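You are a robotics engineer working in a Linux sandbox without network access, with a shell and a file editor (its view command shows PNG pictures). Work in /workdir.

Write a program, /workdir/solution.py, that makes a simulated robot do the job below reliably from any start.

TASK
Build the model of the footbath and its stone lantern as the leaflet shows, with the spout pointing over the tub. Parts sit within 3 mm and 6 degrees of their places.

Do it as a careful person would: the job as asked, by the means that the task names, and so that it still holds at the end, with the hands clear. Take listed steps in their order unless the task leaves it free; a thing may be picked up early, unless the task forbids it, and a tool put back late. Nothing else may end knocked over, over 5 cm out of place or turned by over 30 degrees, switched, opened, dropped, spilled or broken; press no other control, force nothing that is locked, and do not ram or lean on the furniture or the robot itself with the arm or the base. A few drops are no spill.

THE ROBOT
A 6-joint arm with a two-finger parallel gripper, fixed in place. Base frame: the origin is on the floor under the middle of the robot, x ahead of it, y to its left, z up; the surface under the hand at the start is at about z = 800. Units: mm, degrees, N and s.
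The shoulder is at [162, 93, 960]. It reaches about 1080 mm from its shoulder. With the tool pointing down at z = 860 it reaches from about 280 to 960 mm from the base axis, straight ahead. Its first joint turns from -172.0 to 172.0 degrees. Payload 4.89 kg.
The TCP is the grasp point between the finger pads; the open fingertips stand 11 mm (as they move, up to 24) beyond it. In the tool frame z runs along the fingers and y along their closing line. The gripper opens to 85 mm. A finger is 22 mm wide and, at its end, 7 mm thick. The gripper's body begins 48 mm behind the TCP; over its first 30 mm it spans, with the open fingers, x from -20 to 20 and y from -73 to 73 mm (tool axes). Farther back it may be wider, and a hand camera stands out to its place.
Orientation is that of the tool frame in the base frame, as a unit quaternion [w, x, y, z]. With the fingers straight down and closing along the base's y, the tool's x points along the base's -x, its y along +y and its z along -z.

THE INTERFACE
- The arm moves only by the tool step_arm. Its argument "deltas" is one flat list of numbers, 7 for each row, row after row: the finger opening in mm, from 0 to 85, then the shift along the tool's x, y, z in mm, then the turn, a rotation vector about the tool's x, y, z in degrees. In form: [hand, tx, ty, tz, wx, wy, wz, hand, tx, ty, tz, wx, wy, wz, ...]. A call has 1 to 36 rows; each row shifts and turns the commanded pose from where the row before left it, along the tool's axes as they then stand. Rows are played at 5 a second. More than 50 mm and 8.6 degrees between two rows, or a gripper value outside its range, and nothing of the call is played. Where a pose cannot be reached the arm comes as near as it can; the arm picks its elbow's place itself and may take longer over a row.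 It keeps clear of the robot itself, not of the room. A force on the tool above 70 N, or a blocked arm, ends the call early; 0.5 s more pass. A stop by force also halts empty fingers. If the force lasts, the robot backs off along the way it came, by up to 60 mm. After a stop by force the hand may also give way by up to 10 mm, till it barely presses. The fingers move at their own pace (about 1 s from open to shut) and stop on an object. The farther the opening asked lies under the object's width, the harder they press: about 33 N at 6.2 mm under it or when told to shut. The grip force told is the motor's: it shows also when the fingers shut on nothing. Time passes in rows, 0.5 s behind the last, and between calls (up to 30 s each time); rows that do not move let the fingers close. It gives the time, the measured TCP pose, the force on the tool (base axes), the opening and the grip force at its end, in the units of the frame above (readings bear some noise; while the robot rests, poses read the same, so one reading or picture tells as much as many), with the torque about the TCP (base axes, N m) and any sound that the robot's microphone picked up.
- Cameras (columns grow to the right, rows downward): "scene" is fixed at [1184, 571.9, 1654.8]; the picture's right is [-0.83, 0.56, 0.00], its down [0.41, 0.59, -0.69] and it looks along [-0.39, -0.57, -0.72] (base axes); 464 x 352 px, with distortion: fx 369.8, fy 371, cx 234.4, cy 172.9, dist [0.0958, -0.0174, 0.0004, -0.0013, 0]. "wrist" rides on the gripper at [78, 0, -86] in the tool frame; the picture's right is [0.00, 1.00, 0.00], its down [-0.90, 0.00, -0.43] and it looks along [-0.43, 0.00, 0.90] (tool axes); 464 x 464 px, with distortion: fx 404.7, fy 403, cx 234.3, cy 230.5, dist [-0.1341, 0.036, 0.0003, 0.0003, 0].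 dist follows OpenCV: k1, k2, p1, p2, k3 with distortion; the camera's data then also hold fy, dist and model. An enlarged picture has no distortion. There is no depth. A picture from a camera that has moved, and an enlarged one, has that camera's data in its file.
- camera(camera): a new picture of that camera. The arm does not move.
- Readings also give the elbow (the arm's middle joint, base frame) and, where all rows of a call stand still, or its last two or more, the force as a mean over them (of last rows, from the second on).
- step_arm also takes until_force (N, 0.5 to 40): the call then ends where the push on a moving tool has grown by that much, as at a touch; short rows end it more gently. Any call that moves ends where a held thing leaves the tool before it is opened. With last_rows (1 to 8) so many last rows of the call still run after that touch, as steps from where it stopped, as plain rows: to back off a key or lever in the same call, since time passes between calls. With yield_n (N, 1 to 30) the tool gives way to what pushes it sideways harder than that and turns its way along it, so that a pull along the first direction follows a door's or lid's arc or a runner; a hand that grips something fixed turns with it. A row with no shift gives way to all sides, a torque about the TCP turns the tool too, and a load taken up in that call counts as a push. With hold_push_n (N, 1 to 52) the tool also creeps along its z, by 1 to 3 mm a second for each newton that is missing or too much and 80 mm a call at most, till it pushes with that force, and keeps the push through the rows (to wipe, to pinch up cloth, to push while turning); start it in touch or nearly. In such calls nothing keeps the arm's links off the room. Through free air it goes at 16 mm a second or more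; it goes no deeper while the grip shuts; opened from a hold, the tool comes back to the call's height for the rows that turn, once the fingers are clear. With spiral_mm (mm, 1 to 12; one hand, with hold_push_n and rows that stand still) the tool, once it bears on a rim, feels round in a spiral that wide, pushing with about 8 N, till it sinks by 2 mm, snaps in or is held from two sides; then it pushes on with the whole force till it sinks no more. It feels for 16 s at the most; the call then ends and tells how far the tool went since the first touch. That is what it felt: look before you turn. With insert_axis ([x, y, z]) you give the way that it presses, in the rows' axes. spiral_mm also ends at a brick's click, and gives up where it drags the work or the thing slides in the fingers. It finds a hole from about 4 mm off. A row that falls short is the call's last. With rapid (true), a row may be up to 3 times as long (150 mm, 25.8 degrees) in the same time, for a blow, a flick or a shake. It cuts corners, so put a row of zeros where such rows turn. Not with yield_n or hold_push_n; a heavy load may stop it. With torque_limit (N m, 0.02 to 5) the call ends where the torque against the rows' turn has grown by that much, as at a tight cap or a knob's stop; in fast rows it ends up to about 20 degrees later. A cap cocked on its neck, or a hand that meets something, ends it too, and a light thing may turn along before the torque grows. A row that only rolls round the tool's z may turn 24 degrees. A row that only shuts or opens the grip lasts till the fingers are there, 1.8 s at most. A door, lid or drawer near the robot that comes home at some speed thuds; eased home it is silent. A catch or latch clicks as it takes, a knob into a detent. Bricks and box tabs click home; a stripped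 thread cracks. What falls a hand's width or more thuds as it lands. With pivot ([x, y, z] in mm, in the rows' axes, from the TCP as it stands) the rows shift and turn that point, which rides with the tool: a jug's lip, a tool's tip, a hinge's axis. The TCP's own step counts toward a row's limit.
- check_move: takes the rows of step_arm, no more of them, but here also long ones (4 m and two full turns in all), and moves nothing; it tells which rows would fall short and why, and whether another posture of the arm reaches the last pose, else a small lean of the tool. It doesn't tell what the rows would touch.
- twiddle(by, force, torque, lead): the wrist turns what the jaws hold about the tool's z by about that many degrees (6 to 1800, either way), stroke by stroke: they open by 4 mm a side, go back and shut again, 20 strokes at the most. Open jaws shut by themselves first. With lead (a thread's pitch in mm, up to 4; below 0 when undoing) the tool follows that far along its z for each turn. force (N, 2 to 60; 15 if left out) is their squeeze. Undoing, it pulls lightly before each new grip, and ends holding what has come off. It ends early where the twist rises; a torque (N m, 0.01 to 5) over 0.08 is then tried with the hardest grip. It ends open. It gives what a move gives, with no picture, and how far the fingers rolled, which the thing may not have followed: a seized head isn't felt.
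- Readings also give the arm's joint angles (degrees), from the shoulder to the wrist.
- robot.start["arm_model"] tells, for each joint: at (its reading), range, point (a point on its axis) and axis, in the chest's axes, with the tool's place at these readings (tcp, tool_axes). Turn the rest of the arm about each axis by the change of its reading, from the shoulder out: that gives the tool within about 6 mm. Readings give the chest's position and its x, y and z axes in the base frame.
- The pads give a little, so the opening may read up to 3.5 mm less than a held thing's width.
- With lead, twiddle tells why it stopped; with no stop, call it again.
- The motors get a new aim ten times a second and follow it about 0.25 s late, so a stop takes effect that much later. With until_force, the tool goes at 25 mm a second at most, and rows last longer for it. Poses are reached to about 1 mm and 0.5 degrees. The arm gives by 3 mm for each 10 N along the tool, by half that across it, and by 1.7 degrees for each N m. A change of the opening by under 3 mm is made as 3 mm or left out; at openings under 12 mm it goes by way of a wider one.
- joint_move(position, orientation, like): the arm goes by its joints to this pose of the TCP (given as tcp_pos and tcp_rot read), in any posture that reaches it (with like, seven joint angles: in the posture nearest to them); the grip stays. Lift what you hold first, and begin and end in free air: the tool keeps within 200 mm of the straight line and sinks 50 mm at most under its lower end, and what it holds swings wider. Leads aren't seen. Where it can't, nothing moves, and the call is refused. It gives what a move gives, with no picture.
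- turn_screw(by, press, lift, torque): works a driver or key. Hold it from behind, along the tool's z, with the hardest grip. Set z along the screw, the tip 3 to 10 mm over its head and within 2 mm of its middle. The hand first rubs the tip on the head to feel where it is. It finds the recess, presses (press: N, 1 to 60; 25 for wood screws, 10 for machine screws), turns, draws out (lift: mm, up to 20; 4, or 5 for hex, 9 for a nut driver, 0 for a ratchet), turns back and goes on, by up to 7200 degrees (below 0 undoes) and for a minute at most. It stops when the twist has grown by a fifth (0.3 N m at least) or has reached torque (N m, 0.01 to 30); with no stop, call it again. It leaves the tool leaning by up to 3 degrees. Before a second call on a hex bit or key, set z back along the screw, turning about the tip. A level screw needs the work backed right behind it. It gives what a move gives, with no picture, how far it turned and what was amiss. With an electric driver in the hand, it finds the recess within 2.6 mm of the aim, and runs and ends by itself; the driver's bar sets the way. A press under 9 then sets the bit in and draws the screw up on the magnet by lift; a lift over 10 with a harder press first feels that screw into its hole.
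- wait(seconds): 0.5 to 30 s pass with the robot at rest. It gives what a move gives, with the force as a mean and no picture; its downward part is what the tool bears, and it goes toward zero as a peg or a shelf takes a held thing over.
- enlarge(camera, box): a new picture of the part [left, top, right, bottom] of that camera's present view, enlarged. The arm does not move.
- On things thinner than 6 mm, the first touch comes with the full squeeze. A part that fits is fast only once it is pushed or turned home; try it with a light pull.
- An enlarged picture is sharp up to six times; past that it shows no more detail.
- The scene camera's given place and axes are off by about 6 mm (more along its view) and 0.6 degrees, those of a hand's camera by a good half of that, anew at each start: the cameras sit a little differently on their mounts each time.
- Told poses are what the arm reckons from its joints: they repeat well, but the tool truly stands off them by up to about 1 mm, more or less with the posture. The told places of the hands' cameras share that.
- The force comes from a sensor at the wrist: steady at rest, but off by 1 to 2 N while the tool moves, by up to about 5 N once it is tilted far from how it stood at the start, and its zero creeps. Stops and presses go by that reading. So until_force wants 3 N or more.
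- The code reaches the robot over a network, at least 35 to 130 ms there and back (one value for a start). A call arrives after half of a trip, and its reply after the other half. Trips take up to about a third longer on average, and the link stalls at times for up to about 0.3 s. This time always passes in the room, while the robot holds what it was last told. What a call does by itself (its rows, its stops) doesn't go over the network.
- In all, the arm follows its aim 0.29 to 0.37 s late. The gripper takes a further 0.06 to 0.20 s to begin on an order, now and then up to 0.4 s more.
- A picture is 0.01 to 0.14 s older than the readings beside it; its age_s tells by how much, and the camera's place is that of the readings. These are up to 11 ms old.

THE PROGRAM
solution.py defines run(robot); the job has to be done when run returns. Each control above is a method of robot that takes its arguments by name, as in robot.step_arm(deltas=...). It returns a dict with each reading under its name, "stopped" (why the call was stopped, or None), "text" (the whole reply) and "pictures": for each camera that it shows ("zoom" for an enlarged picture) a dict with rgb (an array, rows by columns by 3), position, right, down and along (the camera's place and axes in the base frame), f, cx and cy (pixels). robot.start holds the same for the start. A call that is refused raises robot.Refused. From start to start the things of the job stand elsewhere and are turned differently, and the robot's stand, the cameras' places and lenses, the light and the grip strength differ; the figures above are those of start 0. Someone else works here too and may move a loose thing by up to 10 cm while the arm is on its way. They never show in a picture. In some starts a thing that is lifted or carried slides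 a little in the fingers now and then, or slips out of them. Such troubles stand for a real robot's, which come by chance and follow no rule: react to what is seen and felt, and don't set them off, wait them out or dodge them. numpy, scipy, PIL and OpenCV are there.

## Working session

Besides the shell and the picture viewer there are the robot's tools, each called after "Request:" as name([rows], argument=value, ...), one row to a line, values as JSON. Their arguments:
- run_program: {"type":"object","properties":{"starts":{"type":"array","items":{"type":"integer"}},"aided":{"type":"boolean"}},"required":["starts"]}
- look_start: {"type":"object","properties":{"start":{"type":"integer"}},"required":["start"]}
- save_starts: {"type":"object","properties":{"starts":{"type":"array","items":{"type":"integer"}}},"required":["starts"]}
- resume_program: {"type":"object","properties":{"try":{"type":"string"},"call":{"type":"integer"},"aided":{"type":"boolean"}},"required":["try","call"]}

Start 0 reads:
time_s: 0.0
tcp_pos: [519.4, -303.5, 1054.2]
tcp_rot: [0.0, 0.0, 1.0, 0.001]
ft_force: [0.0, 0.0, 0.0]
moment: [0.0, 0.0, 0.0]
opening: 85.2
grip_force: 0.0
joint angles: [-47.5, 7.0, 0.0, 95.6, 102.6, 90.0, -47.6]
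elbow: [100.0, -32.9, 1382.0]
chest position: [-0.2, -0.2, 960.0]
chest axes: [[1.0, 0.0, 0.0], [0.0, 1.0, 0.0], [0.0, 0.0, 1.0]]
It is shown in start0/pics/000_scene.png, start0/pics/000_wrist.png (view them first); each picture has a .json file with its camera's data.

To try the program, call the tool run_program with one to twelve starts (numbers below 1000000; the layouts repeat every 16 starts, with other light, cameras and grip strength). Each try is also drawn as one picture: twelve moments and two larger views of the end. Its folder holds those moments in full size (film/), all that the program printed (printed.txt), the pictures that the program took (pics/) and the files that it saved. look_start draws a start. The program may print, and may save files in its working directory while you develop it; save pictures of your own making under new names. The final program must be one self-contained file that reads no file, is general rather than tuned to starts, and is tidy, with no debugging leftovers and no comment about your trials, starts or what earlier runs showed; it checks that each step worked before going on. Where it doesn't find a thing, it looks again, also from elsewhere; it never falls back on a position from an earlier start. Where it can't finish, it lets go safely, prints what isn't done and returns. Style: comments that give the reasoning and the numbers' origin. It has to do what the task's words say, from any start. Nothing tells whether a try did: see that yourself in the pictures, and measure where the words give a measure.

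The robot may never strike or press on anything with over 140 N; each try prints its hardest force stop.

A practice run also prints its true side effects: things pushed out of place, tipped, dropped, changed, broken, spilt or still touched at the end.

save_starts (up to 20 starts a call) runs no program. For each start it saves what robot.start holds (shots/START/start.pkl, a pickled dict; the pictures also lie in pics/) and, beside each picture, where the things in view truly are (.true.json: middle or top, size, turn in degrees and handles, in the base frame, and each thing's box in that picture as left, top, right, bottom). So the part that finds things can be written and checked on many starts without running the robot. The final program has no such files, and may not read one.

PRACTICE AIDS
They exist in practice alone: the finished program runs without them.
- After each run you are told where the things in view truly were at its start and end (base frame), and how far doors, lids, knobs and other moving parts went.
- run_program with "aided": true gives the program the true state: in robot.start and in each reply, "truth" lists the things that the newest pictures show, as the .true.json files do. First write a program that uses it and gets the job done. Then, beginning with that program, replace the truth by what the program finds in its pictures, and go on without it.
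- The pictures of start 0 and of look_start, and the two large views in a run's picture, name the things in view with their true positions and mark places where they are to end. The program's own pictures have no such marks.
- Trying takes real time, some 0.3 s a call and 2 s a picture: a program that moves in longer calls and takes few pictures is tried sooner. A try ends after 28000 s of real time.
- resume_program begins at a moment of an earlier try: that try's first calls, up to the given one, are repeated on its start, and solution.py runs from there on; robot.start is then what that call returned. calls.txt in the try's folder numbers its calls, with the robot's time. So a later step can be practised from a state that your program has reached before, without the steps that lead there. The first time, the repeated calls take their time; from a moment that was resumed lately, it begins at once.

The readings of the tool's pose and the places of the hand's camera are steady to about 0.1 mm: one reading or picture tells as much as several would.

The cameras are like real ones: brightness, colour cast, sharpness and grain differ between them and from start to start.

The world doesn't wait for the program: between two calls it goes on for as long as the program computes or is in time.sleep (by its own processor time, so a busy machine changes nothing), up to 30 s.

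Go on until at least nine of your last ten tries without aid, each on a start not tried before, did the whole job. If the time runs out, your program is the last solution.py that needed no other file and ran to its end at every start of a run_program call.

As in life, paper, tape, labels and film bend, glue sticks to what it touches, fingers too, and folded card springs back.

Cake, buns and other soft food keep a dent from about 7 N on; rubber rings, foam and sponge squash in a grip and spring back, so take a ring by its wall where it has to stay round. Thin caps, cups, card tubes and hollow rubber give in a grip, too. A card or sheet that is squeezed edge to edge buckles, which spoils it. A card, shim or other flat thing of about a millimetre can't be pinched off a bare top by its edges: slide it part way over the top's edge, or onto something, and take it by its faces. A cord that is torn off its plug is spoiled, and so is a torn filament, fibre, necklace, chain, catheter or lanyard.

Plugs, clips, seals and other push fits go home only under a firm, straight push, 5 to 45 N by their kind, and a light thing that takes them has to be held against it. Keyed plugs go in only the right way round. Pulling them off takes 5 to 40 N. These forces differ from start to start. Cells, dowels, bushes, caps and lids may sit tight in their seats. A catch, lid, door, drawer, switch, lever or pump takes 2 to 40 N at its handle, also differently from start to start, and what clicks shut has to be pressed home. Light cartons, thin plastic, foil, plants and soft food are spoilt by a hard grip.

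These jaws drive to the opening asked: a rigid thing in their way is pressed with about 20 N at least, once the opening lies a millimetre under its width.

```bash
cd /workdir; ls -laR . | head -50; cat start0/pics/*.json; nproc; free -g; python3 -c "import cv2, scipy, numpy; print(cv2.__version__, scipy.__version__, numpy.__version__)"
```

```text
.:
total 16
drwxr-xr-x  4 agent agent 4096 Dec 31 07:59 .
drwxr-xr-x 22 root  root  4096 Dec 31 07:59 ..
drwxr-xr-x  2 agent agent 4096 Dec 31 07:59 pics
drwxr-xr-x  3 agent agent 4096 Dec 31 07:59 start0

./pics:
total 8
drwxr-xr-x 2 agent agent 4096 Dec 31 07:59 .
drwxr-xr-x 4 agent agent 4096 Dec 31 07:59 ..

./start0:
total 12
drwxr-xr-x 3 agent agent 4096 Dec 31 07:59 .
drwxr-xr-x 4 agent agent 4096 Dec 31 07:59 ..
drwxr-xr-x 2 agent agent 4096 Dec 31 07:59 pics

./start0/pics:
total 588
drwxr-xr-x 2 agent agent   4096 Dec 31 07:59 .
drwxr-xr-x 3 agent agent   4096 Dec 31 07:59 ..
-rw-r--r-- 1 agent agent    275 Jan  1  1970 000_scene.json
-rw-r--r-- 1 agent agent 246980 Jan  1  1970 000_scene.png
-rw-r--r-- 1 agent agent    272 Jan  1  1970 000_wrist.json
-rw-r--r-- 1 agent agent 334914 Jan  1  1970 000_wrist.png
{"position": [1184.0, 571.9, 1654.8], "right": [-0.8252, 0.5649, 0.0], "down": [0.407, 0.5946, -0.6934], "along": [-0.3917, -0.5722, -0.7205], "f": 369.8, "cx": 234.4, "cy": 172.9, "fy": 371.0, "dist": [0.0958, -0.0174, 0.0004, -0.0013, 0], "model": "radial", "age_s": 0.102}{"position": [441.5, -303.1, 1139.4], "right": [-0.0005, 1.0, 0.0018], "down": [0.9028, -0.0003, 0.4301], "along": [0.4301, 0.0019, -0.9028], "f": 404.7, "cx": 234.3, "cy": 230.5, "fy": 403.0, "dist": [-0.1341, 0.036, 0.0003, 0.0003, 0], "model": "radial", "age_s": 0.128}2
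               total        used        free      shared  buff/cache   available
Mem:               3           0           3           0           0           3
Swap:              0           0           0
4.12.0 1.16.1 2.3.5
```

View /workdir/start0/pics/000_scene.png

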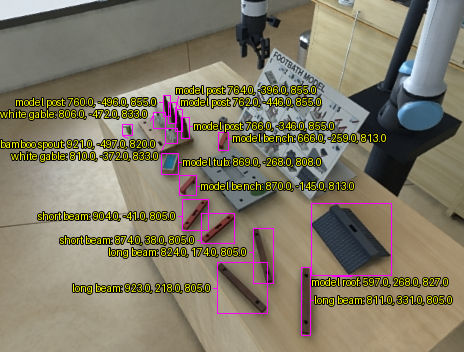

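View /workdir/start0/pics/000_wrist.png

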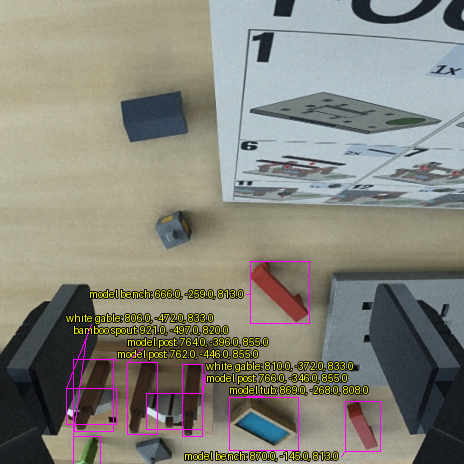

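Request:
save_starts(starts=[0,1,2,3,4,5,6,7,8,9,10,11,12,13,14,15])

```text
shots/0: start.pkl, pics/000_scene.true.json, pics/000_wrist.true.json
shots/1: start.pkl, pics/000_scene.true.json, pics/000_wrist.true.json
shots/2: start.pkl, pics/000_scene.true.json, pics/000_wrist.true.json
shots/3: start.pkl, pics/000_scene.true.json, pics/000_wrist.true.json
shots/4: start.pkl, pics/000_scene.true.json, pics/000_wrist.true.json
shots/5: start.pkl, pics/000_scene.true.json, pics/000_wrist.true.json
shots/6: start.pkl, pics/000_scene.true.json, pics/000_wrist.true.json
shots/7: start.pkl, pics/000_scene.true.json, pics/000_wrist.true.json
shots/8: start.pkl, pics/000_scene.true.json, pics/000_wrist.true.json
shots/9: start.pkl, pics/000_scene.true.json, pics/000_wrist.true.json
shots/10: start.pkl, pics/000_scene.true.json, pics/000_wrist.true.json
shots/11: start.pkl, pics/000_scene.true.json, pics/000_wrist.true.json
shots/12: start.pkl, pics/000_scene.true.json, pics/000_wrist.true.json
shots/13: start.pkl, pics/000_scene.true.json, pics/000_wrist.true.json
shots/14: start.pkl, pics/000_scene.true.json, pics/000_wrist.true.json
shots/15: start.pkl, pics/000_scene.true.json, pics/000_wrist.true.json
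```

Request:
look_start(start=1)

```text
time_s: 0.0
tcp_pos: [520.5, -351.2, 1123.6]
tcp_rot: [-0.001, -0.001, 1.0, 0.0]
ft_force: [0.0, 0.0, 0.0]
moment: [0.0, 0.0, 0.0]
opening: 85.1
grip_force: 0.1
joint angles: [-50.7, 9.8, 0.0, 82.2, 91.9, 90.0, -50.7]
elbow: [110.8, -51.0, 1378.9]
chest position: [-0.1, -0.1, 959.9]
chest axes: [[1.0, -0.0002, 0.0], [0.0002, 1.0, 0.0], [0.0, 0.0, 1.0]]
pictures: runs/002_start1/pics/000_scene.png, runs/002_start1/pics/000_wrist.png
```

```bash
cd /workdir; ls -R shots/0; cat shots/0/pics/000_scene.true.json; echo; cat shots/0/pics/000_wrist.true.json; python3 -c "
import pickle
d=pickle.load(open('shots/0/start.pkl','rb'))
for k,v in d.items():
    if k!='pictures': print(k,v)
for k,v in d['pictures'].items():
    print(k,{a:(b if a!='rgb' else b.shape) for a,b in v.items()})
"
```

```text
shots/0:
pics
start.pkl

shots/0/pics:
000_scene.json
000_scene.png
000_scene.true.json
000_wrist.json
000_wrist.png
000_wrist.true.json
{"time_s": 0.0, "things": [{"name": "model tub", "centre": [869.0, -268.0, 808.0], "size": [76.0, 40.0, 17.0], "yaw": 50.0, "tilt": 0, "foot_top_z": [800.0, 817.0], "box": [161, 153, 178, 174]}, {"name": "model bench", "centre": [870.0, -145.0, 813.0], "size": [70.0, 16.0, 25.0], "yaw": -154.0, "tilt": 0, "foot_top_z": [800.0, 825.0], "box": [179, 175, 196, 195]}, {"name": "model bench", "centre": [666.0, -259.0, 813.0], "size": [70.0, 16.0, 25.0], "yaw": 42.0, "tilt": 0, "foot_top_z": [800.0, 825.0], "box": [218, 132, 228, 150]}, {"name": "model post", "centre": [760.0, -496.0, 855.0], "size": [14.0, 14.0, 94.0], "yaw": 88.0, "tilt": 0, "foot_top_z": [808.0, 901.0], "box": [163, 95, 170, 116]}, {"name": "model post", "centre": [762.0, -446.0, 855.0], "size": [14.0, 14.0, 94.0], "yaw": 88.0, "tilt": 0, "foot_top_z":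 [808.0, 901.0], "box": [168, 102, 176, 123]}, {"name": "model post", "centre": [764.0, -396.0, 855.0], "size": [14.0, 14.0, 94.0], "yaw": 88.0, "tilt": 0, "foot_top_z": [808.0, 901.0], "box": [175, 109, 182, 131]}, {"name": "model post", "centre": [766.0, -346.0, 855.0], "size": [14.0, 14.0, 94.0], "yaw": 88.0, "tilt": 0, "foot_top_z": [808.0, 901.0], "box": [181, 117, 189, 138]}, {"name": "bamboo spout", "centre": [921.0, -497.0, 820.0], "size": [34.0, 14.0, 40.0], "yaw": -50.0, "tilt": 0, "foot_top_z": [800.0, 840.0], "box": [122, 124, 132, 135]}, {"name": "short beam", "centre": [904.0, -41.0, 805.0], "size": [114.0, 16.0, 11.0], "yaw": -152.0, "tilt": 0, "foot_top_z": [800.0, 811.0], "box": [182, 199, 208, 230]}, {"name": "white gable", "centre": [806.0, -472.0, 833.0], "size": [65.0, 12.0, 51.0], "yaw": 88.0, "tilt": 0, "foot_top_z": [808.0, 859.0], "box": [153, 112, 165, 128]}, {"name": "short beam", "centre": [874.0, 38.0, 805.0], "size": [114.0, 16.0, 11.0], "yaw": -167.0, "tilt": 0, "foot_top_z": [800.0, 811.0], "box": [201, 213, 234, 243]}, {"name": "white gable", "centre": [810.0, -372.0, 833.0], "size": [65.0, 12.0, 51.0], "yaw": 88.0, "tilt": 0, "foot_top_z": [808.0, 859.0], "box": [165, 128, 177, 143]}, {"name": "long beam", "centre": [923.0, 218.0, 805.0], "size": [160.0, 16.0, 11.0], "yaw": 99.0, "tilt": 0, "foot_top_z": [800.0, 811.0], "box": [217, 262, 267, 313]}, {"name": "long beam", "centre": [824.0, 174.0, 805.0], "size": [160.0, 16.0, 11.0], "yaw": 66.0, "tilt": 0, "foot_top_z": [800.0, 811.0], "box": [253, 228, 273, 283]}, {"name": "long beam", "centre": [811.0, 331.0, 805.0], "size": [160.0, 16.0, 11.0], "yaw": -133.0, "tilt": 0, "foot_top_z": [800.0, 811.0], "box": [301, 267, 310, 335]}, {"name": "model roof", "centre": [597.0, 268.0, 827.0], "size":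 [172.0, 132.0, 53.0], "yaw": -99.0, "tilt": 0, "foot_top_z": [800.0, 853.0], "box": [311, 203, 391, 275]}]}
{"time_s": 0.0, "things": [{"name": "model tub", "centre": [869.0, -268.0, 808.0], "size": [76.0, 40.0, 17.0], "yaw": 50.0, "tilt": 0, "foot_top_z": [800.0, 817.0], "box": [229, 397, 298, 450]}, {"name": "model bench", "centre": [870.0, -145.0, 813.0], "size": [70.0, 16.0, 25.0], "yaw": -154.0, "tilt": 0, "foot_top_z": [800.0, 825.0], "box": [345, 401, 380, 451]}, {"name": "model bench", "centre": [666.0, -259.0, 813.0], "size": [70.0, 16.0, 25.0], "yaw": 42.0, "tilt": 0, "foot_top_z": [800.0, 825.0], "box": [250, 261, 309, 323]}, {"name": "model post", "centre": [760.0, -496.0, 855.0], "size": [14.0, 14.0, 94.0], "yaw": 88.0, "tilt": 0, "foot_top_z": [808.0, 901.0]}, {"name": "model post", "centre": [762.0, -446.0, 855.0], "size": [14.0, 14.0, 94.0], "yaw": 88.0, "tilt": 0, "foot_top_z": [808.0, 901.0], "box": [73, 359, 113, 431]}, {"name": "model post", "centre": [764.0, -396.0, 855.0], "size": [14.0, 14.0, 94.0], "yaw": 88.0, "tilt": 0, "foot_top_z": [808.0, 901.0], "box": [127, 362, 157, 434]}, {"name": "model post", "centre": [766.0, -346.0, 855.0], "size": [14.0, 14.0, 94.0], "yaw": 88.0, "tilt": 0, "foot_top_z": [808.0, 901.0], "box": [182, 364, 202, 436]}, {"name": "bamboo spout", "centre": [921.0, -497.0, 820.0], "size": [34.0, 14.0, 40.0], "yaw": -50.0, "tilt": 0, "foot_top_z": [800.0, 840.0], "box": [73, 436, 100, 470]}, {"name": "short beam", "centre": [904.0, -41.0, 805.0], "size": [114.0, 16.0, 11.0], "yaw": -152.0, "tilt": 0, "foot_top_z": [800.0, 811.0]}, {"name": "white gable", "centre": [806.0, -472.0, 833.0], "size": [65.0, 12.0, 51.0], "yaw": 88.0, "tilt": 0, "foot_top_z": [808.0, 859.0], "box": [66, 388, 116, 424]}, {"name": "short beam", "centre":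 [874.0, 38.0, 805.0], "size": [114.0, 16.0, 11.0], "yaw": -167.0, "tilt": 0, "foot_top_z": [800.0, 811.0]}, {"name": "white gable", "centre": [810.0, -372.0, 833.0], "size": [65.0, 12.0, 51.0], "yaw": 88.0, "tilt": 0, "foot_top_z": [808.0, 859.0], "box": [146, 393, 202, 429]}, {"name": "long beam", "centre": [923.0, 218.0, 805.0], "size": [160.0, 16.0, 11.0], "yaw": 99.0, "tilt": 0, "foot_top_z": [800.0, 811.0]}, {"name": "long beam", "centre": [824.0, 174.0, 805.0], "size": [160.0, 16.0, 11.0], "yaw": 66.0, "tilt": 0, "foot_top_z": [800.0, 811.0]}, {"name": "long beam", "centre": [811.0, 331.0, 805.0], "size": [160.0, 16.0, 11.0], "yaw": -133.0, "tilt": 0, "foot_top_z": [800.0, 811.0]}, {"name": "model roof", "centre": [597.0, 268.0, 827.0], "size": [172.0, 132.0, 53.0], "yaw": -99.0, "tilt": 0, "foot_top_z": [800.0, 853.0]}]}stopped None
text time_s: 0.0
tcp_pos: [519.4, -303.5, 1054.2]
tcp_rot: [0.0, 0.0, 1.0, 0.001]
ft_force: [0.0, 0.0, 0.0]
moment: [0.0, 0.0, 0.0]
opening: 85.2
grip_force: 0.0
joint angles: [-47.5, 7.0, 0.0, 95.6, 102.6, 90.0, -47.6]
elbow: [100.0, -32.9, 1382.0]
chest position: [-0.2, -0.2, 960.0]
chest axes: [[1.0, 0.0, 0.0], [0.0, 1.0, 0.0], [0.0, 0.0, 1.0]]
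time_s 0.0
tcp_pos [519.4, -303.5, 1054.2]
tcp_rot [0.0, 0.0, 1.0, 0.001]
ft_force [0.0, 0.0, 0.0]
moment [0.0, 0.0, 0.0]
opening 85.2
grip_force 0.0
joint angles [-47.5, 7.0, 0.0, 95.6, 102.6, 90.0, -47.6]
elbow [100.0, -32.9, 1382.0]
chest position [-0.2, -0.2, 960.0]
chest axes [[1.0, 0.0, 0.0], [0.0, 1.0, 0.0], [0.0, 0.0, 1.0]]
arm_model {'at': [-47.54, 6.98, 0.0, 95.62, 102.56, 89.97, -47.56], 'range': [[-170.0, 170.0], [-95.0, 112.0], [0.0, 0.0], [2.0, 164.0], [-66.0, 273.0], [-170.0, 170.0], [-175.0, 175.0]], 'point': [[60.0, 0.0, 0.0], [161.8, 93.2, 0.0], [161.8, 93.2, 0.0], [100.0, -33.4, 421.9], [358.3, -315.6, 336.4], [452.0, -229.9, 336.4], [519.5, -303.6, 236.3]], 'axis': [[0.0, 0.0, 1.0], [0.7378, 0.675, 0.0], [0.0, 0.0, 0.0], [0.7378, 0.675, 0.0], [-0.7378, -0.675, 0.0], [-0.675, 0.7378, 0.0007], [-0.0001, 0.0009, -1.0]], 'slides': [False, False, False, False, False, False, False], 'tcp': [519.4, -303.5, 94.2], 'tool_axes': [[-1.0, -0.0002, 0.0001], [-0.0002, 1.0, 0.0009], [-0.0001, 0.0009, -1.0]]}
scene {'position': array([1184. ,  571.9, 1654.8]), 'right': array([-0.8252,  0.5649,  0.    ]), 'down': array([ 0.407 ,  0.5946, -0.6934]), 'along': array([-0.3917, -0.5722, -0.7205]), 'f': 369.8, 'cx': 234.4, 'cy': 172.9, 'fy': 371.0, 'dist': array([ 0.0958, -0.0174,  0.0004, -0.0013,  0.    ]), 'model': 'radial', 'age_s': 0.102, 'rgb': (352, 464, 3)}
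wrist {'position': array([ 441.5, -303.1, 1139.4]), 'right': array([-5.0e-04,  1.0e+00,  1.8e-03]), 'down': array([ 9.028e-01, -3.000e-04,  4.301e-01]), 'along': array([ 0.4301,  0.0019, -0.9028]), 'f': 404.7, 'cx': 234.3, 'cy': 230.5, 'fy': 403.0, 'dist': array([-0.1341,  0.036 ,  0.0003,  0.0003,  0.    ]), 'model': 'radial', 'age_s': 0.128, 'rgb': (464, 464, 3)}
```

View /workdir/runs/002_start1/pics/000_scene.png

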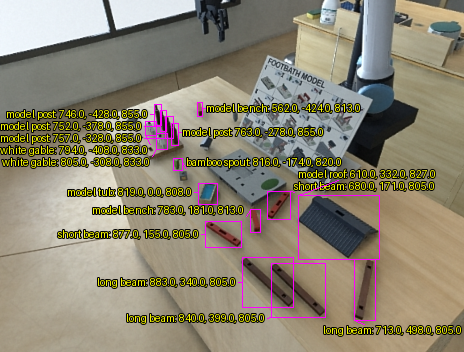

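View /workdir/runs/002_start1/pics/000_wrist.png

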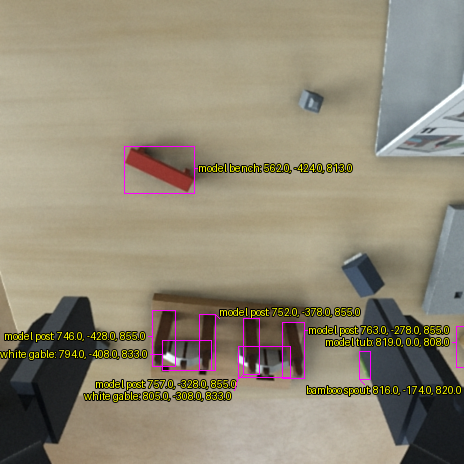

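```bash
cd /workdir; mkdir -p view; python3 -c "
import pickle, numpy as np, cv2, json
from PIL import Image
for cam in ['scene','wrist']:
  for half in range(2):
    ims=[]
    for s in range(half*8,half*8+8):
        d=pickle.load(open(f'shots/{s}/start.pkl','rb'))
        im=d['pictures'][cam]['rgb'].copy()
        cv2.putText(im,str(s),(5,20),0,0.7,(255,0,0),2)
        ims.append(im)
    print([i.shape for i in ims])
    Image.fromarray(np.vstack([np.hstack(ims[:4]),np.hstack(ims[4:])])).save(f'view/{cam}{half}.png')
names={}
for s in range(16):
    d=pickle.load(open(f'shots/{s}/start.pkl','rb'))
    print(s,d['tcp_pos'],d['pictures']['scene']['position'],d['pictures']['scene']['along'],d['pictures']['scene']['f'],d['pictures']['wrist']['f'],d['pictures']['wrist']['dist'], d['pictures']['wrist']['position']-d['tcp_pos'],d['pictures']['wrist']['along'])
    print([l for l in d['text'].split('\n') if 'chest' in l])
    for cam in ['scene','wrist']:
        for t in json.load(open(f'shots/{s}/pics/000_{cam}.true.json'))['things']:
            names.setdefault(t['name'],set()).add((tuple(t['size']),tuple(t['foot_top_z'])))
for k,v in names.items(): print(k,v)
"
```

```text
[(352, 464, 3), (352, 464, 3), (352, 464, 3), (352, 464, 3), (352, 464, 3), (352, 464, 3), (352, 464, 3), (352, 464, 3)]
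[(352, 464, 3), (352, 464, 3), (352, 464, 3), (352, 464, 3), (352, 464, 3), (352, 464, 3), (352, 464, 3), (352, 464, 3)]
[(464, 464, 3), (464, 464, 3), (464, 464, 3), (464, 464, 3), (464, 464, 3), (464, 464, 3), (464, 464, 3), (464, 464, 3)]
[(464, 464, 3), (464, 464, 3), (464, 464, 3), (464, 464, 3), (464, 464, 3), (464, 464, 3), (464, 464, 3), (464, 464, 3)]
0 [519.4, -303.5, 1054.2] [1184.   571.9 1654.8] [-0.3917 -0.5722 -0.7205] 369.8 404.7 [-0.1341  0.036   0.0003  0.0003  0.    ] [-77.9   0.4  85.2] [ 0.4301  0.0019 -0.9028]
['chest position: [-0.2, -0.2, 960.0]', 'chest axes: [[1.0, 0.0, 0.0], [0.0, 1.0, 0.0], [0.0, 0.0, 1.0]]']
1 [520.5, -351.2, 1123.6] [1252.   710.1 1598.5] [-0.468  -0.5984 -0.6503] 366.8 404.7 [-0.1341  0.036   0.0003  0.0003  0.    ] [-77.5  -0.5  85.8] [ 0.43    0.0013 -0.9029]
['chest position: [-0.1, -0.1, 959.9]', 'chest axes: [[1.0, -0.0002, 0.0], [0.0002, 1.0, 0.0], [0.0, 0.0, 1.0]]']
2 [427.3, -471.9, 1125.1] [1198.7 -603.1 1685.9] [-0.4685  0.4729 -0.7463] 309.8 404.7 [-0.1341  0.036   0.0003  0.0003  0.    ] [-76.3  -0.4  85.7] [ 0.4302  0.0013 -0.9027]
['chest position: [-0.1, 0.1, 959.9]', 'chest axes: [[1.0, -0.0002, 0.0], [0.0002, 1.0, 0.0], [0.0, 0.0, 1.0]]']
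3 [549.1, 41.0, 1148.2] [1261.7  650.9 1934.5] [-0.4    -0.5513 -0.7321] 468.9 404.7 [-0.1341  0.036   0.0003  0.0003  0.    ] [-76.2  -0.4  85.4] [ 4.310e-01 -8.000e-04 -9.024e-01]
['chest position: [-0.2, 0.1, 960.0]', 'chest axes: [[1.0, 0.0, 0.0], [0.0, 1.0, 0.0], [0.0, 0.0, 1.0]]']
4 [511.0, -160.7, 1057.4] [1164.4 -779.6 1703.9] [-0.2602  0.6022 -0.7547] 339.5 404.7 [-0.1341  0.036   0.0003  0.0003  0.    ] [-77.7  -0.5  85.5] [ 4.295e-01  3.000e-04 -9.031e-01]
['chest position: [0.3, 0.1, 960.1]', 'chest axes: [[1.0, -0.0002, 0.0], [0.0002, 1.0, 0.0], [0.0, 0.0, 1.0]]']
5 [571.2, -238.8, 1099.1] [-272.  -589.4 1795.8] [ 0.5622  0.0357 -0.8262] 396.0 404.7 [-0.1341  0.036   0.0003  0.0003  0.    ] [-76.4   0.9  86. ] [ 0.4305 -0.     -0.9026]
['chest position: [-0.0, 0.0, 959.9]', 'chest axes: [[1.0, -0.0002, 0.0], [0.0002, 1.0, 0.0], [0.0, 0.0, 1.0]]']
6 [474.6, 245.2, 1061.3] [ 1387.9 -1151.   1663.2] [-0.3763  0.7324 -0.5675] 468.9 404.7 [-0.1341  0.036   0.0003  0.0003  0.    ] [-76.6   0.6  85.5] [ 4.305e-01  2.000e-04 -9.026e-01]
['chest position: [-0.0, 0.0, 960.0]', 'chest axes: [[1.0, 0.0, 0.0], [0.0, 1.0, 0.0], [0.0, 0.0, 1.0]]']
7 [463.6, -291.3, 1103.5] [1208.3  624.1 1527.7] [-0.4557 -0.6212 -0.6375] 366.6 404.7 [-0.1341  0.036   0.0003  0.0003  0.    ] [-77.    0.8  85.7] [ 0.4303  0.0014 -0.9026]
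['chest position: [-0.1, -0.0, 960.1]', 'chest axes: [[1.0, 0.0, 0.0], [0.0, 1.0, 0.0], [0.0, 0.0, 1.0]]']
8 [400.8, -326.5, 1062.6] [1254.6 -670.1 2060.6] [-0.3873  0.4045 -0.8285] 468.9 404.7 [-0.1341  0.036   0.0003  0.0003  0.    ] [-77.1  -0.5  85.9] [ 4.295e-01  5.000e-04 -9.031e-01]
['chest position: [-0.1, 0.0, 959.9]', 'chest axes: [[1.0, 0.0, 0.0], [0.0, 1.0, 0.0], [0.0, 0.0, 1.0]]']
9 [461.8, -397.5, 1083.9] [1181.2  505.1 1661.6] [-0.4404 -0.5363 -0.72  ] 377.0 404.7 [-0.1341  0.036   0.0003  0.0003  0.    ] [-76.4   0.3  85.8] [ 0.4303 -0.001  -0.9027]
['chest position: [0.1, 0.2, 960.0]', 'chest axes: [[1.0, 0.0, 0.0], [0.0, 1.0, 0.0], [0.0, 0.0, 1.0]]']
10 [350.6, -357.0, 1070.6] [1567.6  702.8 1689.8] [-0.6113 -0.5586 -0.5606] 468.9 404.7 [-0.1341  0.036   0.0003  0.0003  0.    ] [-76.9  -0.9  85.7] [ 0.4299  0.0013 -0.9029]
['chest position: [-0.1, -0.1, 960.0]', 'chest axes: [[1.0, 0.0, 0.0], [0.0, 1.0, 0.0], [0.0, 0.0, 1.0]]']
11 [405.2, -343.0, 1077.9] [1094.7 -541.3 1803.5] [-0.3159  0.4297 -0.8459] 327.7 404.7 [-0.1341  0.036   0.0003  0.0003  0.    ] [-77.4  -0.6  85.4] [ 4.305e-01 -3.000e-04 -9.026e-01]
['chest position: [-0.0, -0.1, 960.0]', 'chest axes: [[1.0, 0.0, 0.0], [0.0, 1.0, 0.0], [0.0, 0.0, 1.0]]']
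12 [416.2, -488.5, 1073.3] [1350.3 -703.8 2110.1] [-0.3992  0.4033 -0.8234] 459.4 404.7 [-0.1341  0.036   0.0003  0.0003  0.    ] [-77.6   0.3  85.5] [ 4.299e-01  7.000e-04 -9.029e-01]
['chest position: [0.0, -0.1, 960.0]', 'chest axes: [[1.0, 0.0, 0.0], [0.0, 1.0, 0.0], [0.0, 0.0, 1.0]]']
13 [503.9, 126.4, 1120.9] [1352.7 -754.4 1489.5] [-0.5177  0.6537 -0.552 ] 417.8 404.7 [-0.1341  0.036   0.0003  0.0003  0.    ] [-77.    1.   85.5] [ 4.303e-01 -4.000e-04 -9.027e-01]
['chest position: [0.0, -0.0, 960.0]', 'chest axes: [[1.0, 0.0, 0.0], [0.0, 1.0, 0.0], [0.0, 0.0, 1.0]]']
14 [422.7, -242.5, 1041.1] [1111.6 -816.9 1556.9] [-0.3537  0.6851 -0.6368] 414.1 404.7 [-0.1341  0.036   0.0003  0.0003  0.    ] [-77.6  -0.2  85.8] [ 4.282e-01  2.000e-04 -9.036e-01]
['chest position: [0.1, 0.1, 960.0]', 'chest axes: [[1.0, 0.0, 0.0], [0.0, 1.0, 0.0], [0.0, 0.0, 1.0]]']
15 [491.9, -323.0, 1134.7] [-767.4 -919.7 1640.3] [ 0.828   0.1409 -0.5427] 468.9 404.7 [-0.1341  0.036   0.0003  0.0003  0.    ] [-77.3   0.9  85.5] [ 0.4321 -0.0013 -0.9018]
['chest position: [0.1, 0.0, 960.0]', 'chest axes: [[1.0, -0.0002, 0.0], [0.0002, 1.0, 0.0], [0.0, 0.0, 1.0]]']
model tub {((76.0, 40.0, 17.0), (800.0, 817.0))}
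model bench {((70.0, 16.0, 25.0), (800.0, 825.0))}
model post {((14.0, 14.0, 94.0), (808.0, 901.0))}
bamboo spout {((34.0, 14.0, 40.0), (800.0, 840.0))}
short beam {((114.0, 16.0, 11.0), (800.0, 811.0))}
white gable {((65.0, 12.0, 51.0), (808.0, 859.0))}
long beam {((160.0, 16.0, 11.0), (800.0, 811.0))}
model roof {((172.0, 132.0, 53.0), (800.0, 853.0))}
```

View /workdir/view/scene0.png

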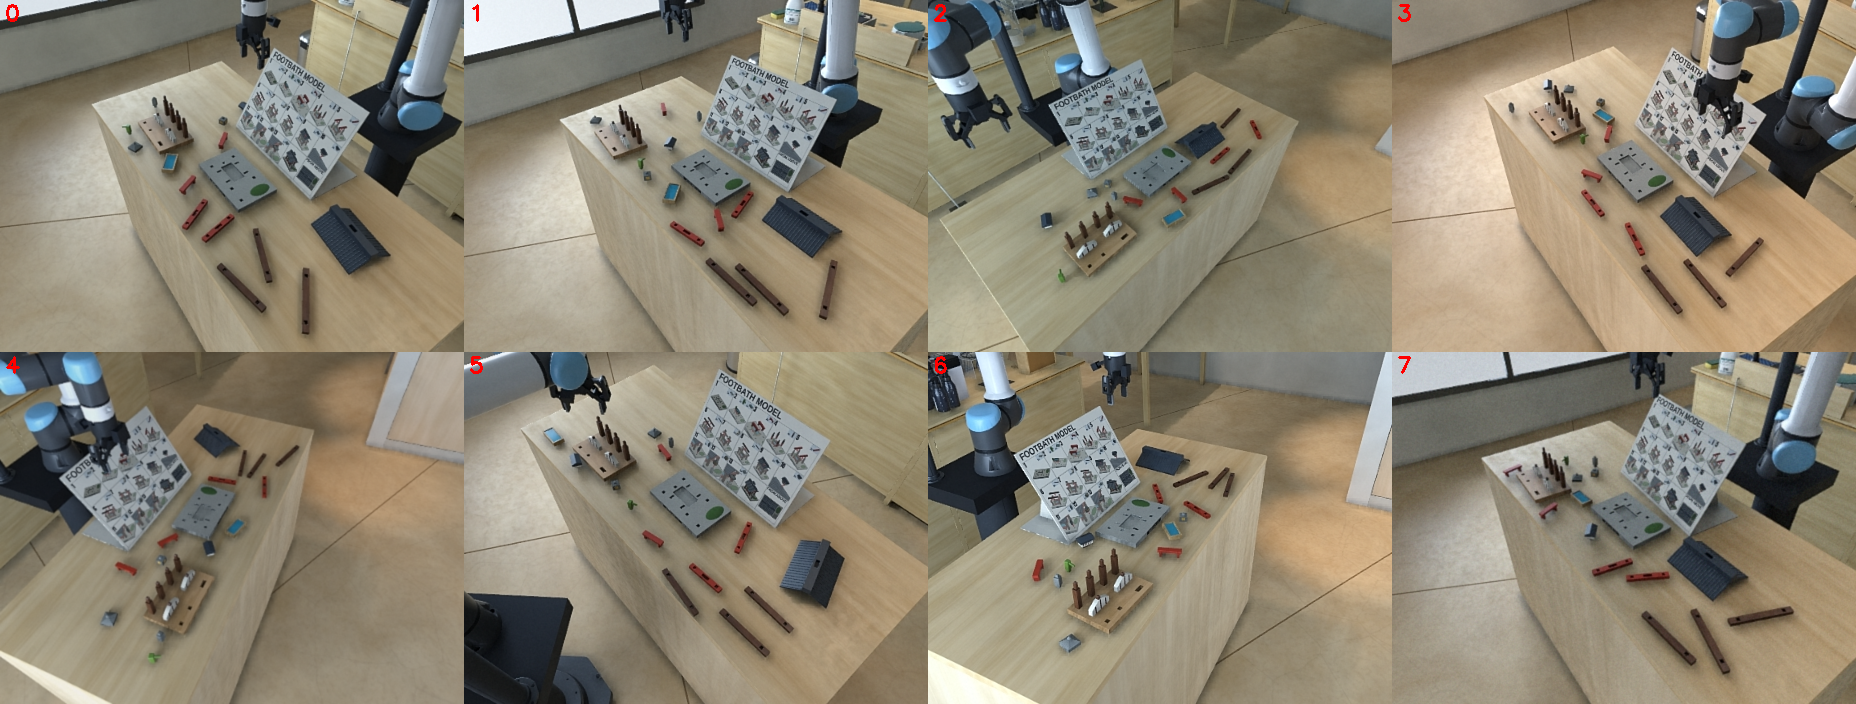

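View /workdir/view/scene1.png

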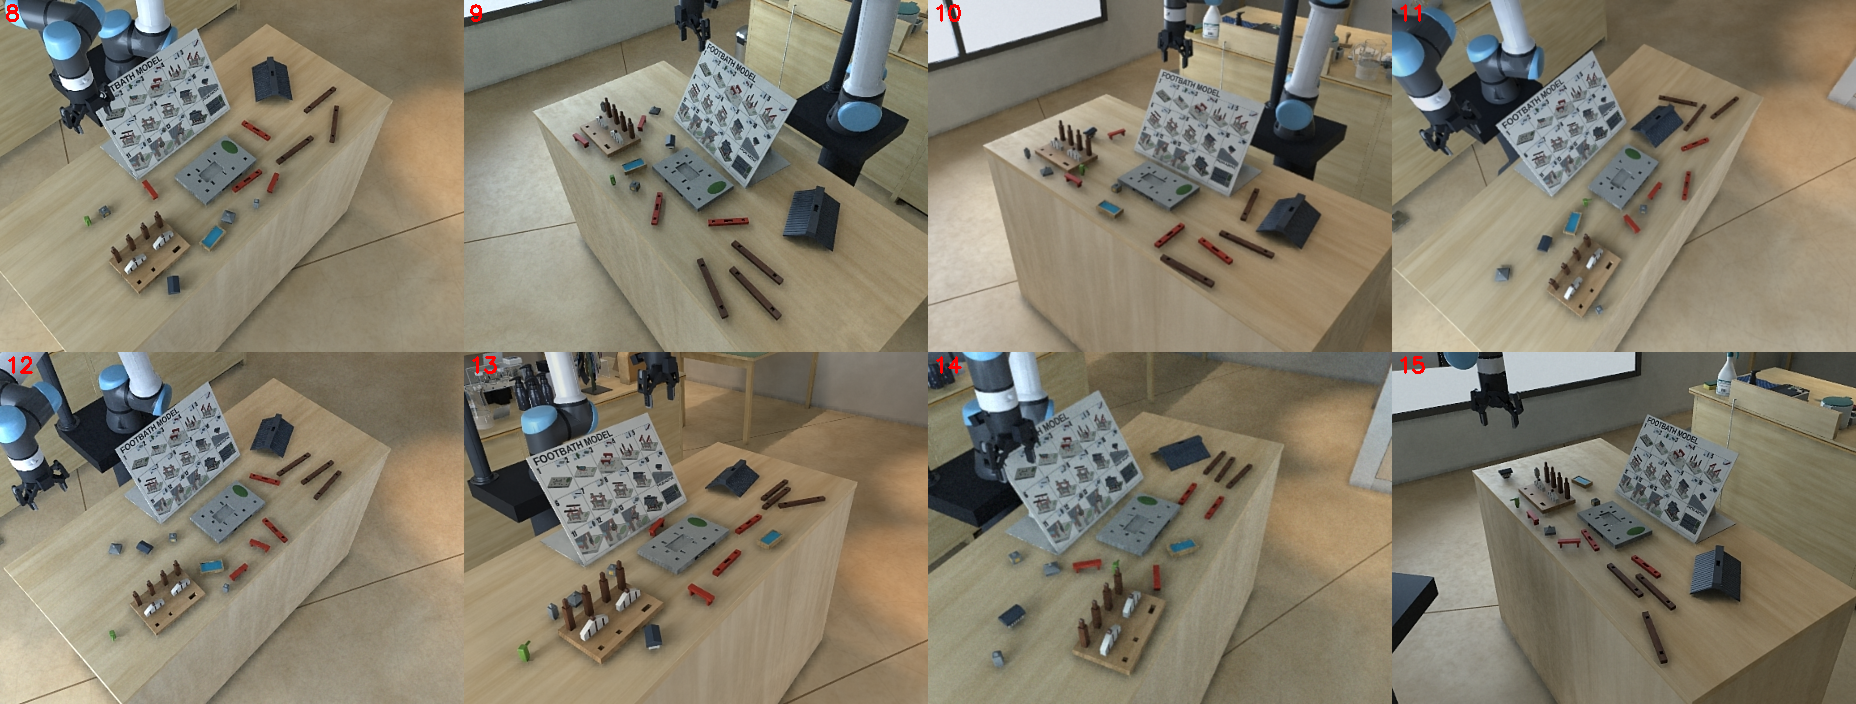

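```bash
cd /workdir; cat > solution.py <<'EOF'
import numpy as np
def run(robot):
    print(robot.start.get('truth'))
    for box in ([60,50,240,215],[65,55,155,145],[130,55,220,145],[75,120,165,210],[140,100,230,190]):
        r=robot.enlarge(camera='scene',box=box)
        print(r['text']); print({k:(v if k!='rgb' else v.shape) for k,v in r['pictures']['zoom'].items()})
    for box in ([165,145,275,230],[45,200,205,320],[235,90,305,160]):
        r=robot.enlarge(camera='scene',box=box)
        print(r.get('truth'))
EOF
python3 -c "
import json
for s in range(16):
    T=json.load(open(f'shots/{s}/pics/000_scene.true.json'))['things']
    print(s,[(t['name'].split()[-1][:4],int(t['centre'][0]),int(t['centre'][1]),int(t['yaw'])) for t in T])
"
```

```text
0 [('tub', 869, -268, 50), ('benc', 870, -145, -154), ('benc', 666, -259, 42), ('post', 760, -496, 88), ('post', 762, -446, 88), ('post', 764, -396, 88), ('post', 766, -346, 88), ('spou', 921, -497, -50), ('beam', 904, -41, -152), ('gabl', 806, -472, 88), ('beam', 874, 38, -167), ('gabl', 810, -372, 88), ('beam', 923, 218, 99), ('beam', 824, 174, 66), ('beam', 811, 331, -133), ('roof', 597, 268, -99)]
1 [('tub', 819, 0, 40), ('benc', 783, 181, -119), ('benc', 562, -424, 63), ('post', 746, -428, 84), ('post', 752, -378, 84), ('post', 757, -328, 84), ('post', 763, -278, 84), ('spou', 816, -174, -159), ('beam', 680, 171, 20), ('gabl', 794, -408, 84), ('beam', 877, 155, 102), ('gabl', 805, -308, 84), ('beam', 883, 340, 94), ('beam', 840, 399, 91), ('beam', 713, 498, 27), ('roof', 610, 332, 92)]
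2 [('tub', 821, -160, 77), ('benc', 675, -213, 28), ('benc', 772, -80, -7), ('post', 670, -460, 90), ('post', 670, -410, 90), ('post', 670, -360, 90), ('post', 670, -310, 90), ('spou', 726, -533, 155), ('beam', 763, 425, 141), ('gabl', 715, -435, 90), ('beam', 750, 192, 91), ('gabl', 715, -335, 90), ('beam', 826, 221, 95), ('beam', 818, 45, 74), ('beam', 639, 415, -82), ('roof', 635, 204, 88)]
3 [('tub', 561, -469, -78), ('benc', 756, -244, -61), ('benc', 603, -376, 45), ('post', 665, -621, 89), ('post', 666, -571, 89), ('post', 668, -521, 89), ('post', 669, -471, 89), ('spou', 684, -399, -179), ('beam', 783, 28, 77), ('gabl', 711, -597, 89), ('beam', 811, -154, -92), ('gabl', 713, -497, 89), ('beam', 713, 249, 88), ('beam', 819, 196, 89), ('beam', 566, 254, -170), ('roof', 607, 92, 89)]
4 [('tub', 864, -76, 77), ('benc', 677, -219, -123), ('benc', 614, -365, -1), ('post', 770, -460, 90), ('post', 770, -410, 90), ('post', 770, -360, 90), ('post', 770, -310, 90), ('spou', 847, -566, 27), ('beam', 884, 161, 109), ('gabl', 815, -435, 90), ('beam', 717, 132, -172), ('gabl', 815, -335, 90), ('beam', 911, 379, 74), ('beam', 751, 264, 104), ('beam', 812, 271, 86), ('roof', 591, 354, -30)]
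5 [('tub', 758, -20, -136), ('benc', 708, -416, 36), ('benc', 355, -422, 59), ('post', 770, -191, -135), ('post', 735, -226, -135), ('post', 700, -261, -135), ('post', 664, -297, -135), ('spou', 468, -347, -104), ('beam', 244, -583, -130), ('gabl', 721, -177, -135), ('beam', 386, -689, 160), ('gabl', 650, -247, -135), ('beam', 198, -515, 38), ('beam', 98, -690, -132), ('beam', 165, -754, -134), ('roof', 284, -884, -24)]
6 [('tub', 858, -86, 135), ('benc', 903, -191, 19), ('benc', 616, -425, -61), ('post', 801, -493, 85), ('post', 805, -443, 85), ('post', 810, -393, 85), ('post', 814, -344, 85), ('spou', 693, -379, -1), ('beam', 877, 64, -23), ('gabl', 848, -472, 85), ('beam', 711, 98, -51), ('gabl', 857, -372, 85), ('beam', 863, 295, 88), ('beam', 913, 267, 102), ('beam', 773, 244, 65), ('roof', 620, 313, -2)]
7 [('tub', 744, -272, -88), ('benc', 860, -560, -170), ('benc', 866, -267, 19), ('post', 753, -503, 86), ('post', 757, -453, 86), ('post', 761, -403, 86), ('post', 764, -353, 86), ('spou', 680, -498, 21), ('beam', 779, 131, -30), ('gabl', 800, -481, 86), ('beam', 834, 47, 168), ('gabl', 807, -381, 86), ('beam', 783, 355, 71), ('beam', 855, 297, -87), ('beam', 639, 382, 158), ('roof', 630, 200, 90)]
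8 [('tub', 791, -269, 97), ('benc', 796, -8, 111), ('benc', 538, -291, -9), ('post', 654, -502, 89), ('post', 655, -452, 89), ('post', 655, -402, 89), ('post', 656, -352, 89), ('spou', 501, -492, -29), ('beam', 727, -52, -96), ('gabl', 699, -477, 89), ('beam', 609, 118, -175), ('gabl', 701, -377, 89), ('beam', 758, 147, 85), ('beam', 784, 326, -58), ('beam', 680, 381, -92), ('roof', 500, 323, -43)]
9 [('tub', 789, -298, 170), ('benc', 862, -511, 98), ('benc', 650, -459, -137), ('post', 720, -560, 90), ('post', 720, -510, 90), ('post', 721, -460, 90), ('post', 720, -410, 90), ('spou', 880, -267, 72), ('beam', 704, 58, 144), ('gabl', 765, -535, 90), ('beam', 830, -110, 46), ('gabl', 765, -435, 90), ('beam', 868, 176, 72), ('beam', 797, 251, 90), ('beam', 734, 197, 95), ('roof', 512, 201, -151)]
10 [('tub', 865, -162, -85), ('benc', 547, -472, 166), ('benc', 848, -354, 93), ('post', 715, -579, 89), ('post', 716, -529, 89), ('post', 716, -479, 89), ('post', 717, -429, 89), ('spou', 793, -362, 118), ('beam', 828, 47, 2), ('gabl', 760, -554, 89), ('beam', 792, 178, 83), ('gabl', 762, -454, 89), ('beam', 899, 167, 95), ('beam', 714, 224, 97), ('beam', 558, 134, 18), ('roof', 554, 264, 10)]
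11 [('tub', 699, -285, 113), ('benc', 858, -180, -15), ('benc', 850, -33, -90), ('post', 795, -465, 92), ('post', 793, -415, 92), ('post', 791, -365, 92), ('post', 789, -315, 92), ('spou', 695, -202, 50), ('beam', 924, 55, 112), ('gabl', 839, -438, 92), ('beam', 859, 229, -120), ('gabl', 835, -338, 92), ('beam', 689, 384, 20), ('beam', 863, 461, -102), ('beam', 792, 347, 91), ('roof', 692, 223, -97)]
12 [('tub', 793, -236, 56), ('benc', 871, -191, -93), ('benc', 853, -71, 19), ('post', 730, -479, 87), ('post', 733, -429, 87), ('post', 735, -379, 87), ('post', 738, -329, 87), ('spou', 760, -597, -28), ('beam', 844, 15, -8), ('gabl', 776, -457, 87), ('beam', 671, 157, 25), ('gabl', 782, -357, 87), ('beam', 853, 296, -86), ('beam', 700, 287, 83), ('beam', 789, 318, 84), ('roof', 552, 334, 116)]
13 [('tub', 909, 115, 86), ('benc', 897, -185, -2), ('benc', 620, -41, 106), ('post', 744, -435, 92), ('post', 742, -385, 92), ('post', 740, -335, 92), ('post', 738, -285, 92), ('spou', 723, -524, 120), ('beam', 816, 149, 87), ('gabl', 788, -408, 92), ('beam', 870, -40, -88), ('gabl', 784, -308, 92), ('beam', 772, 379, 90), ('beam', 881, 360, 55), ('beam', 805, 335, 90), ('roof', 625, 343, 100)]
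14 [('tub', 779, -80, 51), ('benc', 772, -213, 121), ('benc', 599, -257, 40), ('post', 732, -447, 95), ('post', 727, -397, 95), ('post', 722, -347, 95), ('post', 718, -297, 95), ('spou', 669, -230, 103), ('beam', 686, 154, -88), ('gabl', 774, -418, 95), ('beam', 786, 127, 89), ('gabl', 765, -318, 95), ('beam', 795, 324, -98), ('beam', 738, 341, 91), ('beam', 690, 365, 88), ('roof', 562, 357, -119)]
15 [('tub', 768, -486, -121), ('benc', 366, -549, 104), ('benc', 485, -391, -138), ('post', 727, -365, -134), ('post', 692, -400, -134), ('post', 657, -436, -134), ('post', 622, -472, -134), ('spou', 559, -299, 98), ('beam', 404, -605, 36), ('gabl', 677, -351, -134), ('beam', 302, -795, -132), ('gabl', 607, -422, -134), ('beam', 39, -852, 24), ('beam', 233, -745, -136), ('beam', 200, -834, -136), ('roof', 291, -998, -2)]
```

Request:
run_program(starts=[13], aided=true)

```text
start 13: the program ran to its end; ended at 1 s after 8 calls; force stops 0; side effects: none; picture: runs/003_start13/film.png
truly, at the start (base frame, mm): model tub middle [909.0, 115.0, 808.0], turned 86.0 degrees; model bench middle [897.0, -185.0, 813.0], turned -2.0 degrees; model bench middle [620.0, -41.0, 813.0], turned 106.0 degrees; model post middle [744.0, -435.0, 855.0], turned 92.0 degrees; model post middle [742.0, -385.0, 855.0], turned 92.0 degrees; model post middle [740.0, -335.0, 855.0], turned 92.0 degrees; model post middle [738.0, -285.0, 855.0], turned 92.0 degrees; bamboo spout middle [723.0, -524.0, 820.0], turned 120.0 degrees; short beam middle [816.0, 149.0, 805.0], turned 87.0 degrees; white gable middle [788.0, -408.0, 833.0], turned 92.0 degrees; short beam middle [870.0, -40.0, 805.0], turned -88.0 degrees; white gable middle [784.0, -308.0, 833.0], turned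 92.0 degrees; long beam middle [772.0, 379.0, 805.0], turned 90.0 degrees; long beam middle [881.0, 360.0, 805.0], turned 55.0 degrees; long beam middle [805.0, 335.0, 805.0], turned 90.0 degrees; model roof middle [625.0, 343.0, 827.0], turned 100.0 degrees
truly, at the end (base frame, mm): model tub middle [909.0, 115.0, 808.0], turned 86.0 degrees; model bench middle [897.0, -185.0, 813.0], turned -2.0 degrees; model bench middle [620.0, -41.0, 813.0], turned 106.0 degrees; model post middle [744.0, -435.0, 855.0], turned 92.0 degrees; model post middle [742.0, -385.0, 855.0], turned 92.0 degrees; model post middle [740.0, -335.0, 855.0], turned 92.0 degrees; model post middle [738.0, -285.0, 855.0], turned 92.0 degrees; bamboo spout middle [723.0, -524.0, 820.0], turned 120.0 degrees; short beam middle [816.0, 149.0, 805.0], turned 87.0 degrees; white gable middle [788.0, -408.0, 833.0], turned 92.0 degrees; short beam middle [870.0, -40.0, 805.0], turned -88.0 degrees; white gable middle [784.0, -308.0, 833.0], turned 92.0 degrees; long beam middle [772.0, 379.0, 805.0], turned 90.0 degrees; long beam middle [881.0, 360.0, 805.0], turned 55.0 degrees; long beam middle [805.0, 335.0, 805.0], turned 90.0 degrees; model roof middle [625.0, 343.0, 827.0], turned 100.0 degrees
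re': [805.0, 335.0, 805.0], 'size': [160.0, 16.0, 11.0], 'yaw': 90.0, 'tilt': 0, 'foot_top_z': [800.0, 811.0]}, {'name': 'model roof', 'centre': [625.0, 343.0, 827.0], 'size': [172.0, 132.0, 53.0], 'yaw': 100.0, 'tilt': 0, 'foot_top_z': [800.0, 853.0]}]
[{'name': 'model tub', 'centre': [909.0, 115.0, 808.0], 'size': [76.0, 40.0, 17.0], 'yaw': 86.0, 'tilt': 0, 'foot_top_z': [800.0, 817.0]}, {'name': 'model bench', 'centre': [897.0, -185.0, 813.0], 'size': [70.0, 16.0, 25.0], 'yaw': -2.0, 'tilt': 0, 'foot_top_z': [800.0, 825.0]}, {'name': 'model bench', 'centre': [620.0, -41.0, 813.0], 'size': [70.0, 16.0, 25.0], 'yaw': 106.0, 'tilt': 0, 'foot_top_z': [800.0, 825.0]}, {'name': 'model post', 'centre': [744.0, -435.0, 855.0], 'size': [14.0, 14.0, 94.0], 'yaw': 92.0, 'tilt': 0, 'foot_top_z': [808.0, 901.0]}, {'name': 'model post', 'centre': [742.0, -385.0, 855.0], 'size': [14.0, 14.0, 94.0], 'yaw': 92.0, 'tilt': 0, 'foot_top_z': [808.0, 901.0]}, {'name': 'model post', 'centre': [740.0, -335.0, 855.0], 'size': [14.0, 14.0, 94.0], 'yaw': 92.0, 'tilt': 0, 'foot_top_z': [808.0, 901.0]}, {'name': 'model post', 'centre': [738.0, -285.0, 855.0], 'size': [14.0, 14.0, 94.0], 'yaw': 92.0, 'tilt': 0, 'foot_top_z': [808.0, 901.0]}, {'name': 'bamboo spout', 'centre': [723.0, -524.0, 820.0], 'size': [34.0, 14.0, 40.0], 'yaw': 120.0, 'tilt': 0, 'foot_top_z': [800.0, 840.0]}, {'name': 'short beam', 'centre': [816.0, 149.0, 805.0], 'size': [114.0, 16.0, 11.0], 'yaw': 87.0, 'tilt': 0, 'foot_top_z': [800.0, 811.0]}, {'name': 'white gable', 'centre': [788.0, -408.0, 833.0], 'size': [65.0, 12.0, 51.0], 'yaw': 92.0, 'tilt': 0, 'foot_top_z': [808.0, 859.0]}, {'name': 'short beam', 'centre': [870.0, -40.0, 805.0], 'size': [114.0, 16.0, 11.0], 'yaw': -88.0, 'tilt': 0, 'foot_top_z': [800.0, 811.0]}, {'name':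 'white gable', 'centre': [784.0, -308.0, 833.0], 'size': [65.0, 12.0, 51.0], 'yaw': 92.0, 'tilt': 0, 'foot_top_z': [808.0, 859.0]}, {'name': 'long beam', 'centre': [772.0, 379.0, 805.0], 'size': [160.0, 16.0, 11.0], 'yaw': 90.0, 'tilt': 0, 'foot_top_z': [800.0, 811.0]}, {'name': 'long beam', 'centre': [881.0, 360.0, 805.0], 'size': [160.0, 16.0, 11.0], 'yaw': 55.0, 'tilt': 0, 'foot_top_z': [800.0, 811.0]}, {'name': 'long beam', 'centre': [805.0, 335.0, 805.0], 'size': [160.0, 16.0, 11.0], 'yaw': 90.0, 'tilt': 0, 'foot_top_z': [800.0, 811.0]}, {'name': 'model roof', 'centre': [625.0, 343.0, 827.0], 'size': [172.0, 132.0, 53.0], 'yaw': 100.0, 'tilt': 0, 'foot_top_z': [800.0, 853.0]}]
```

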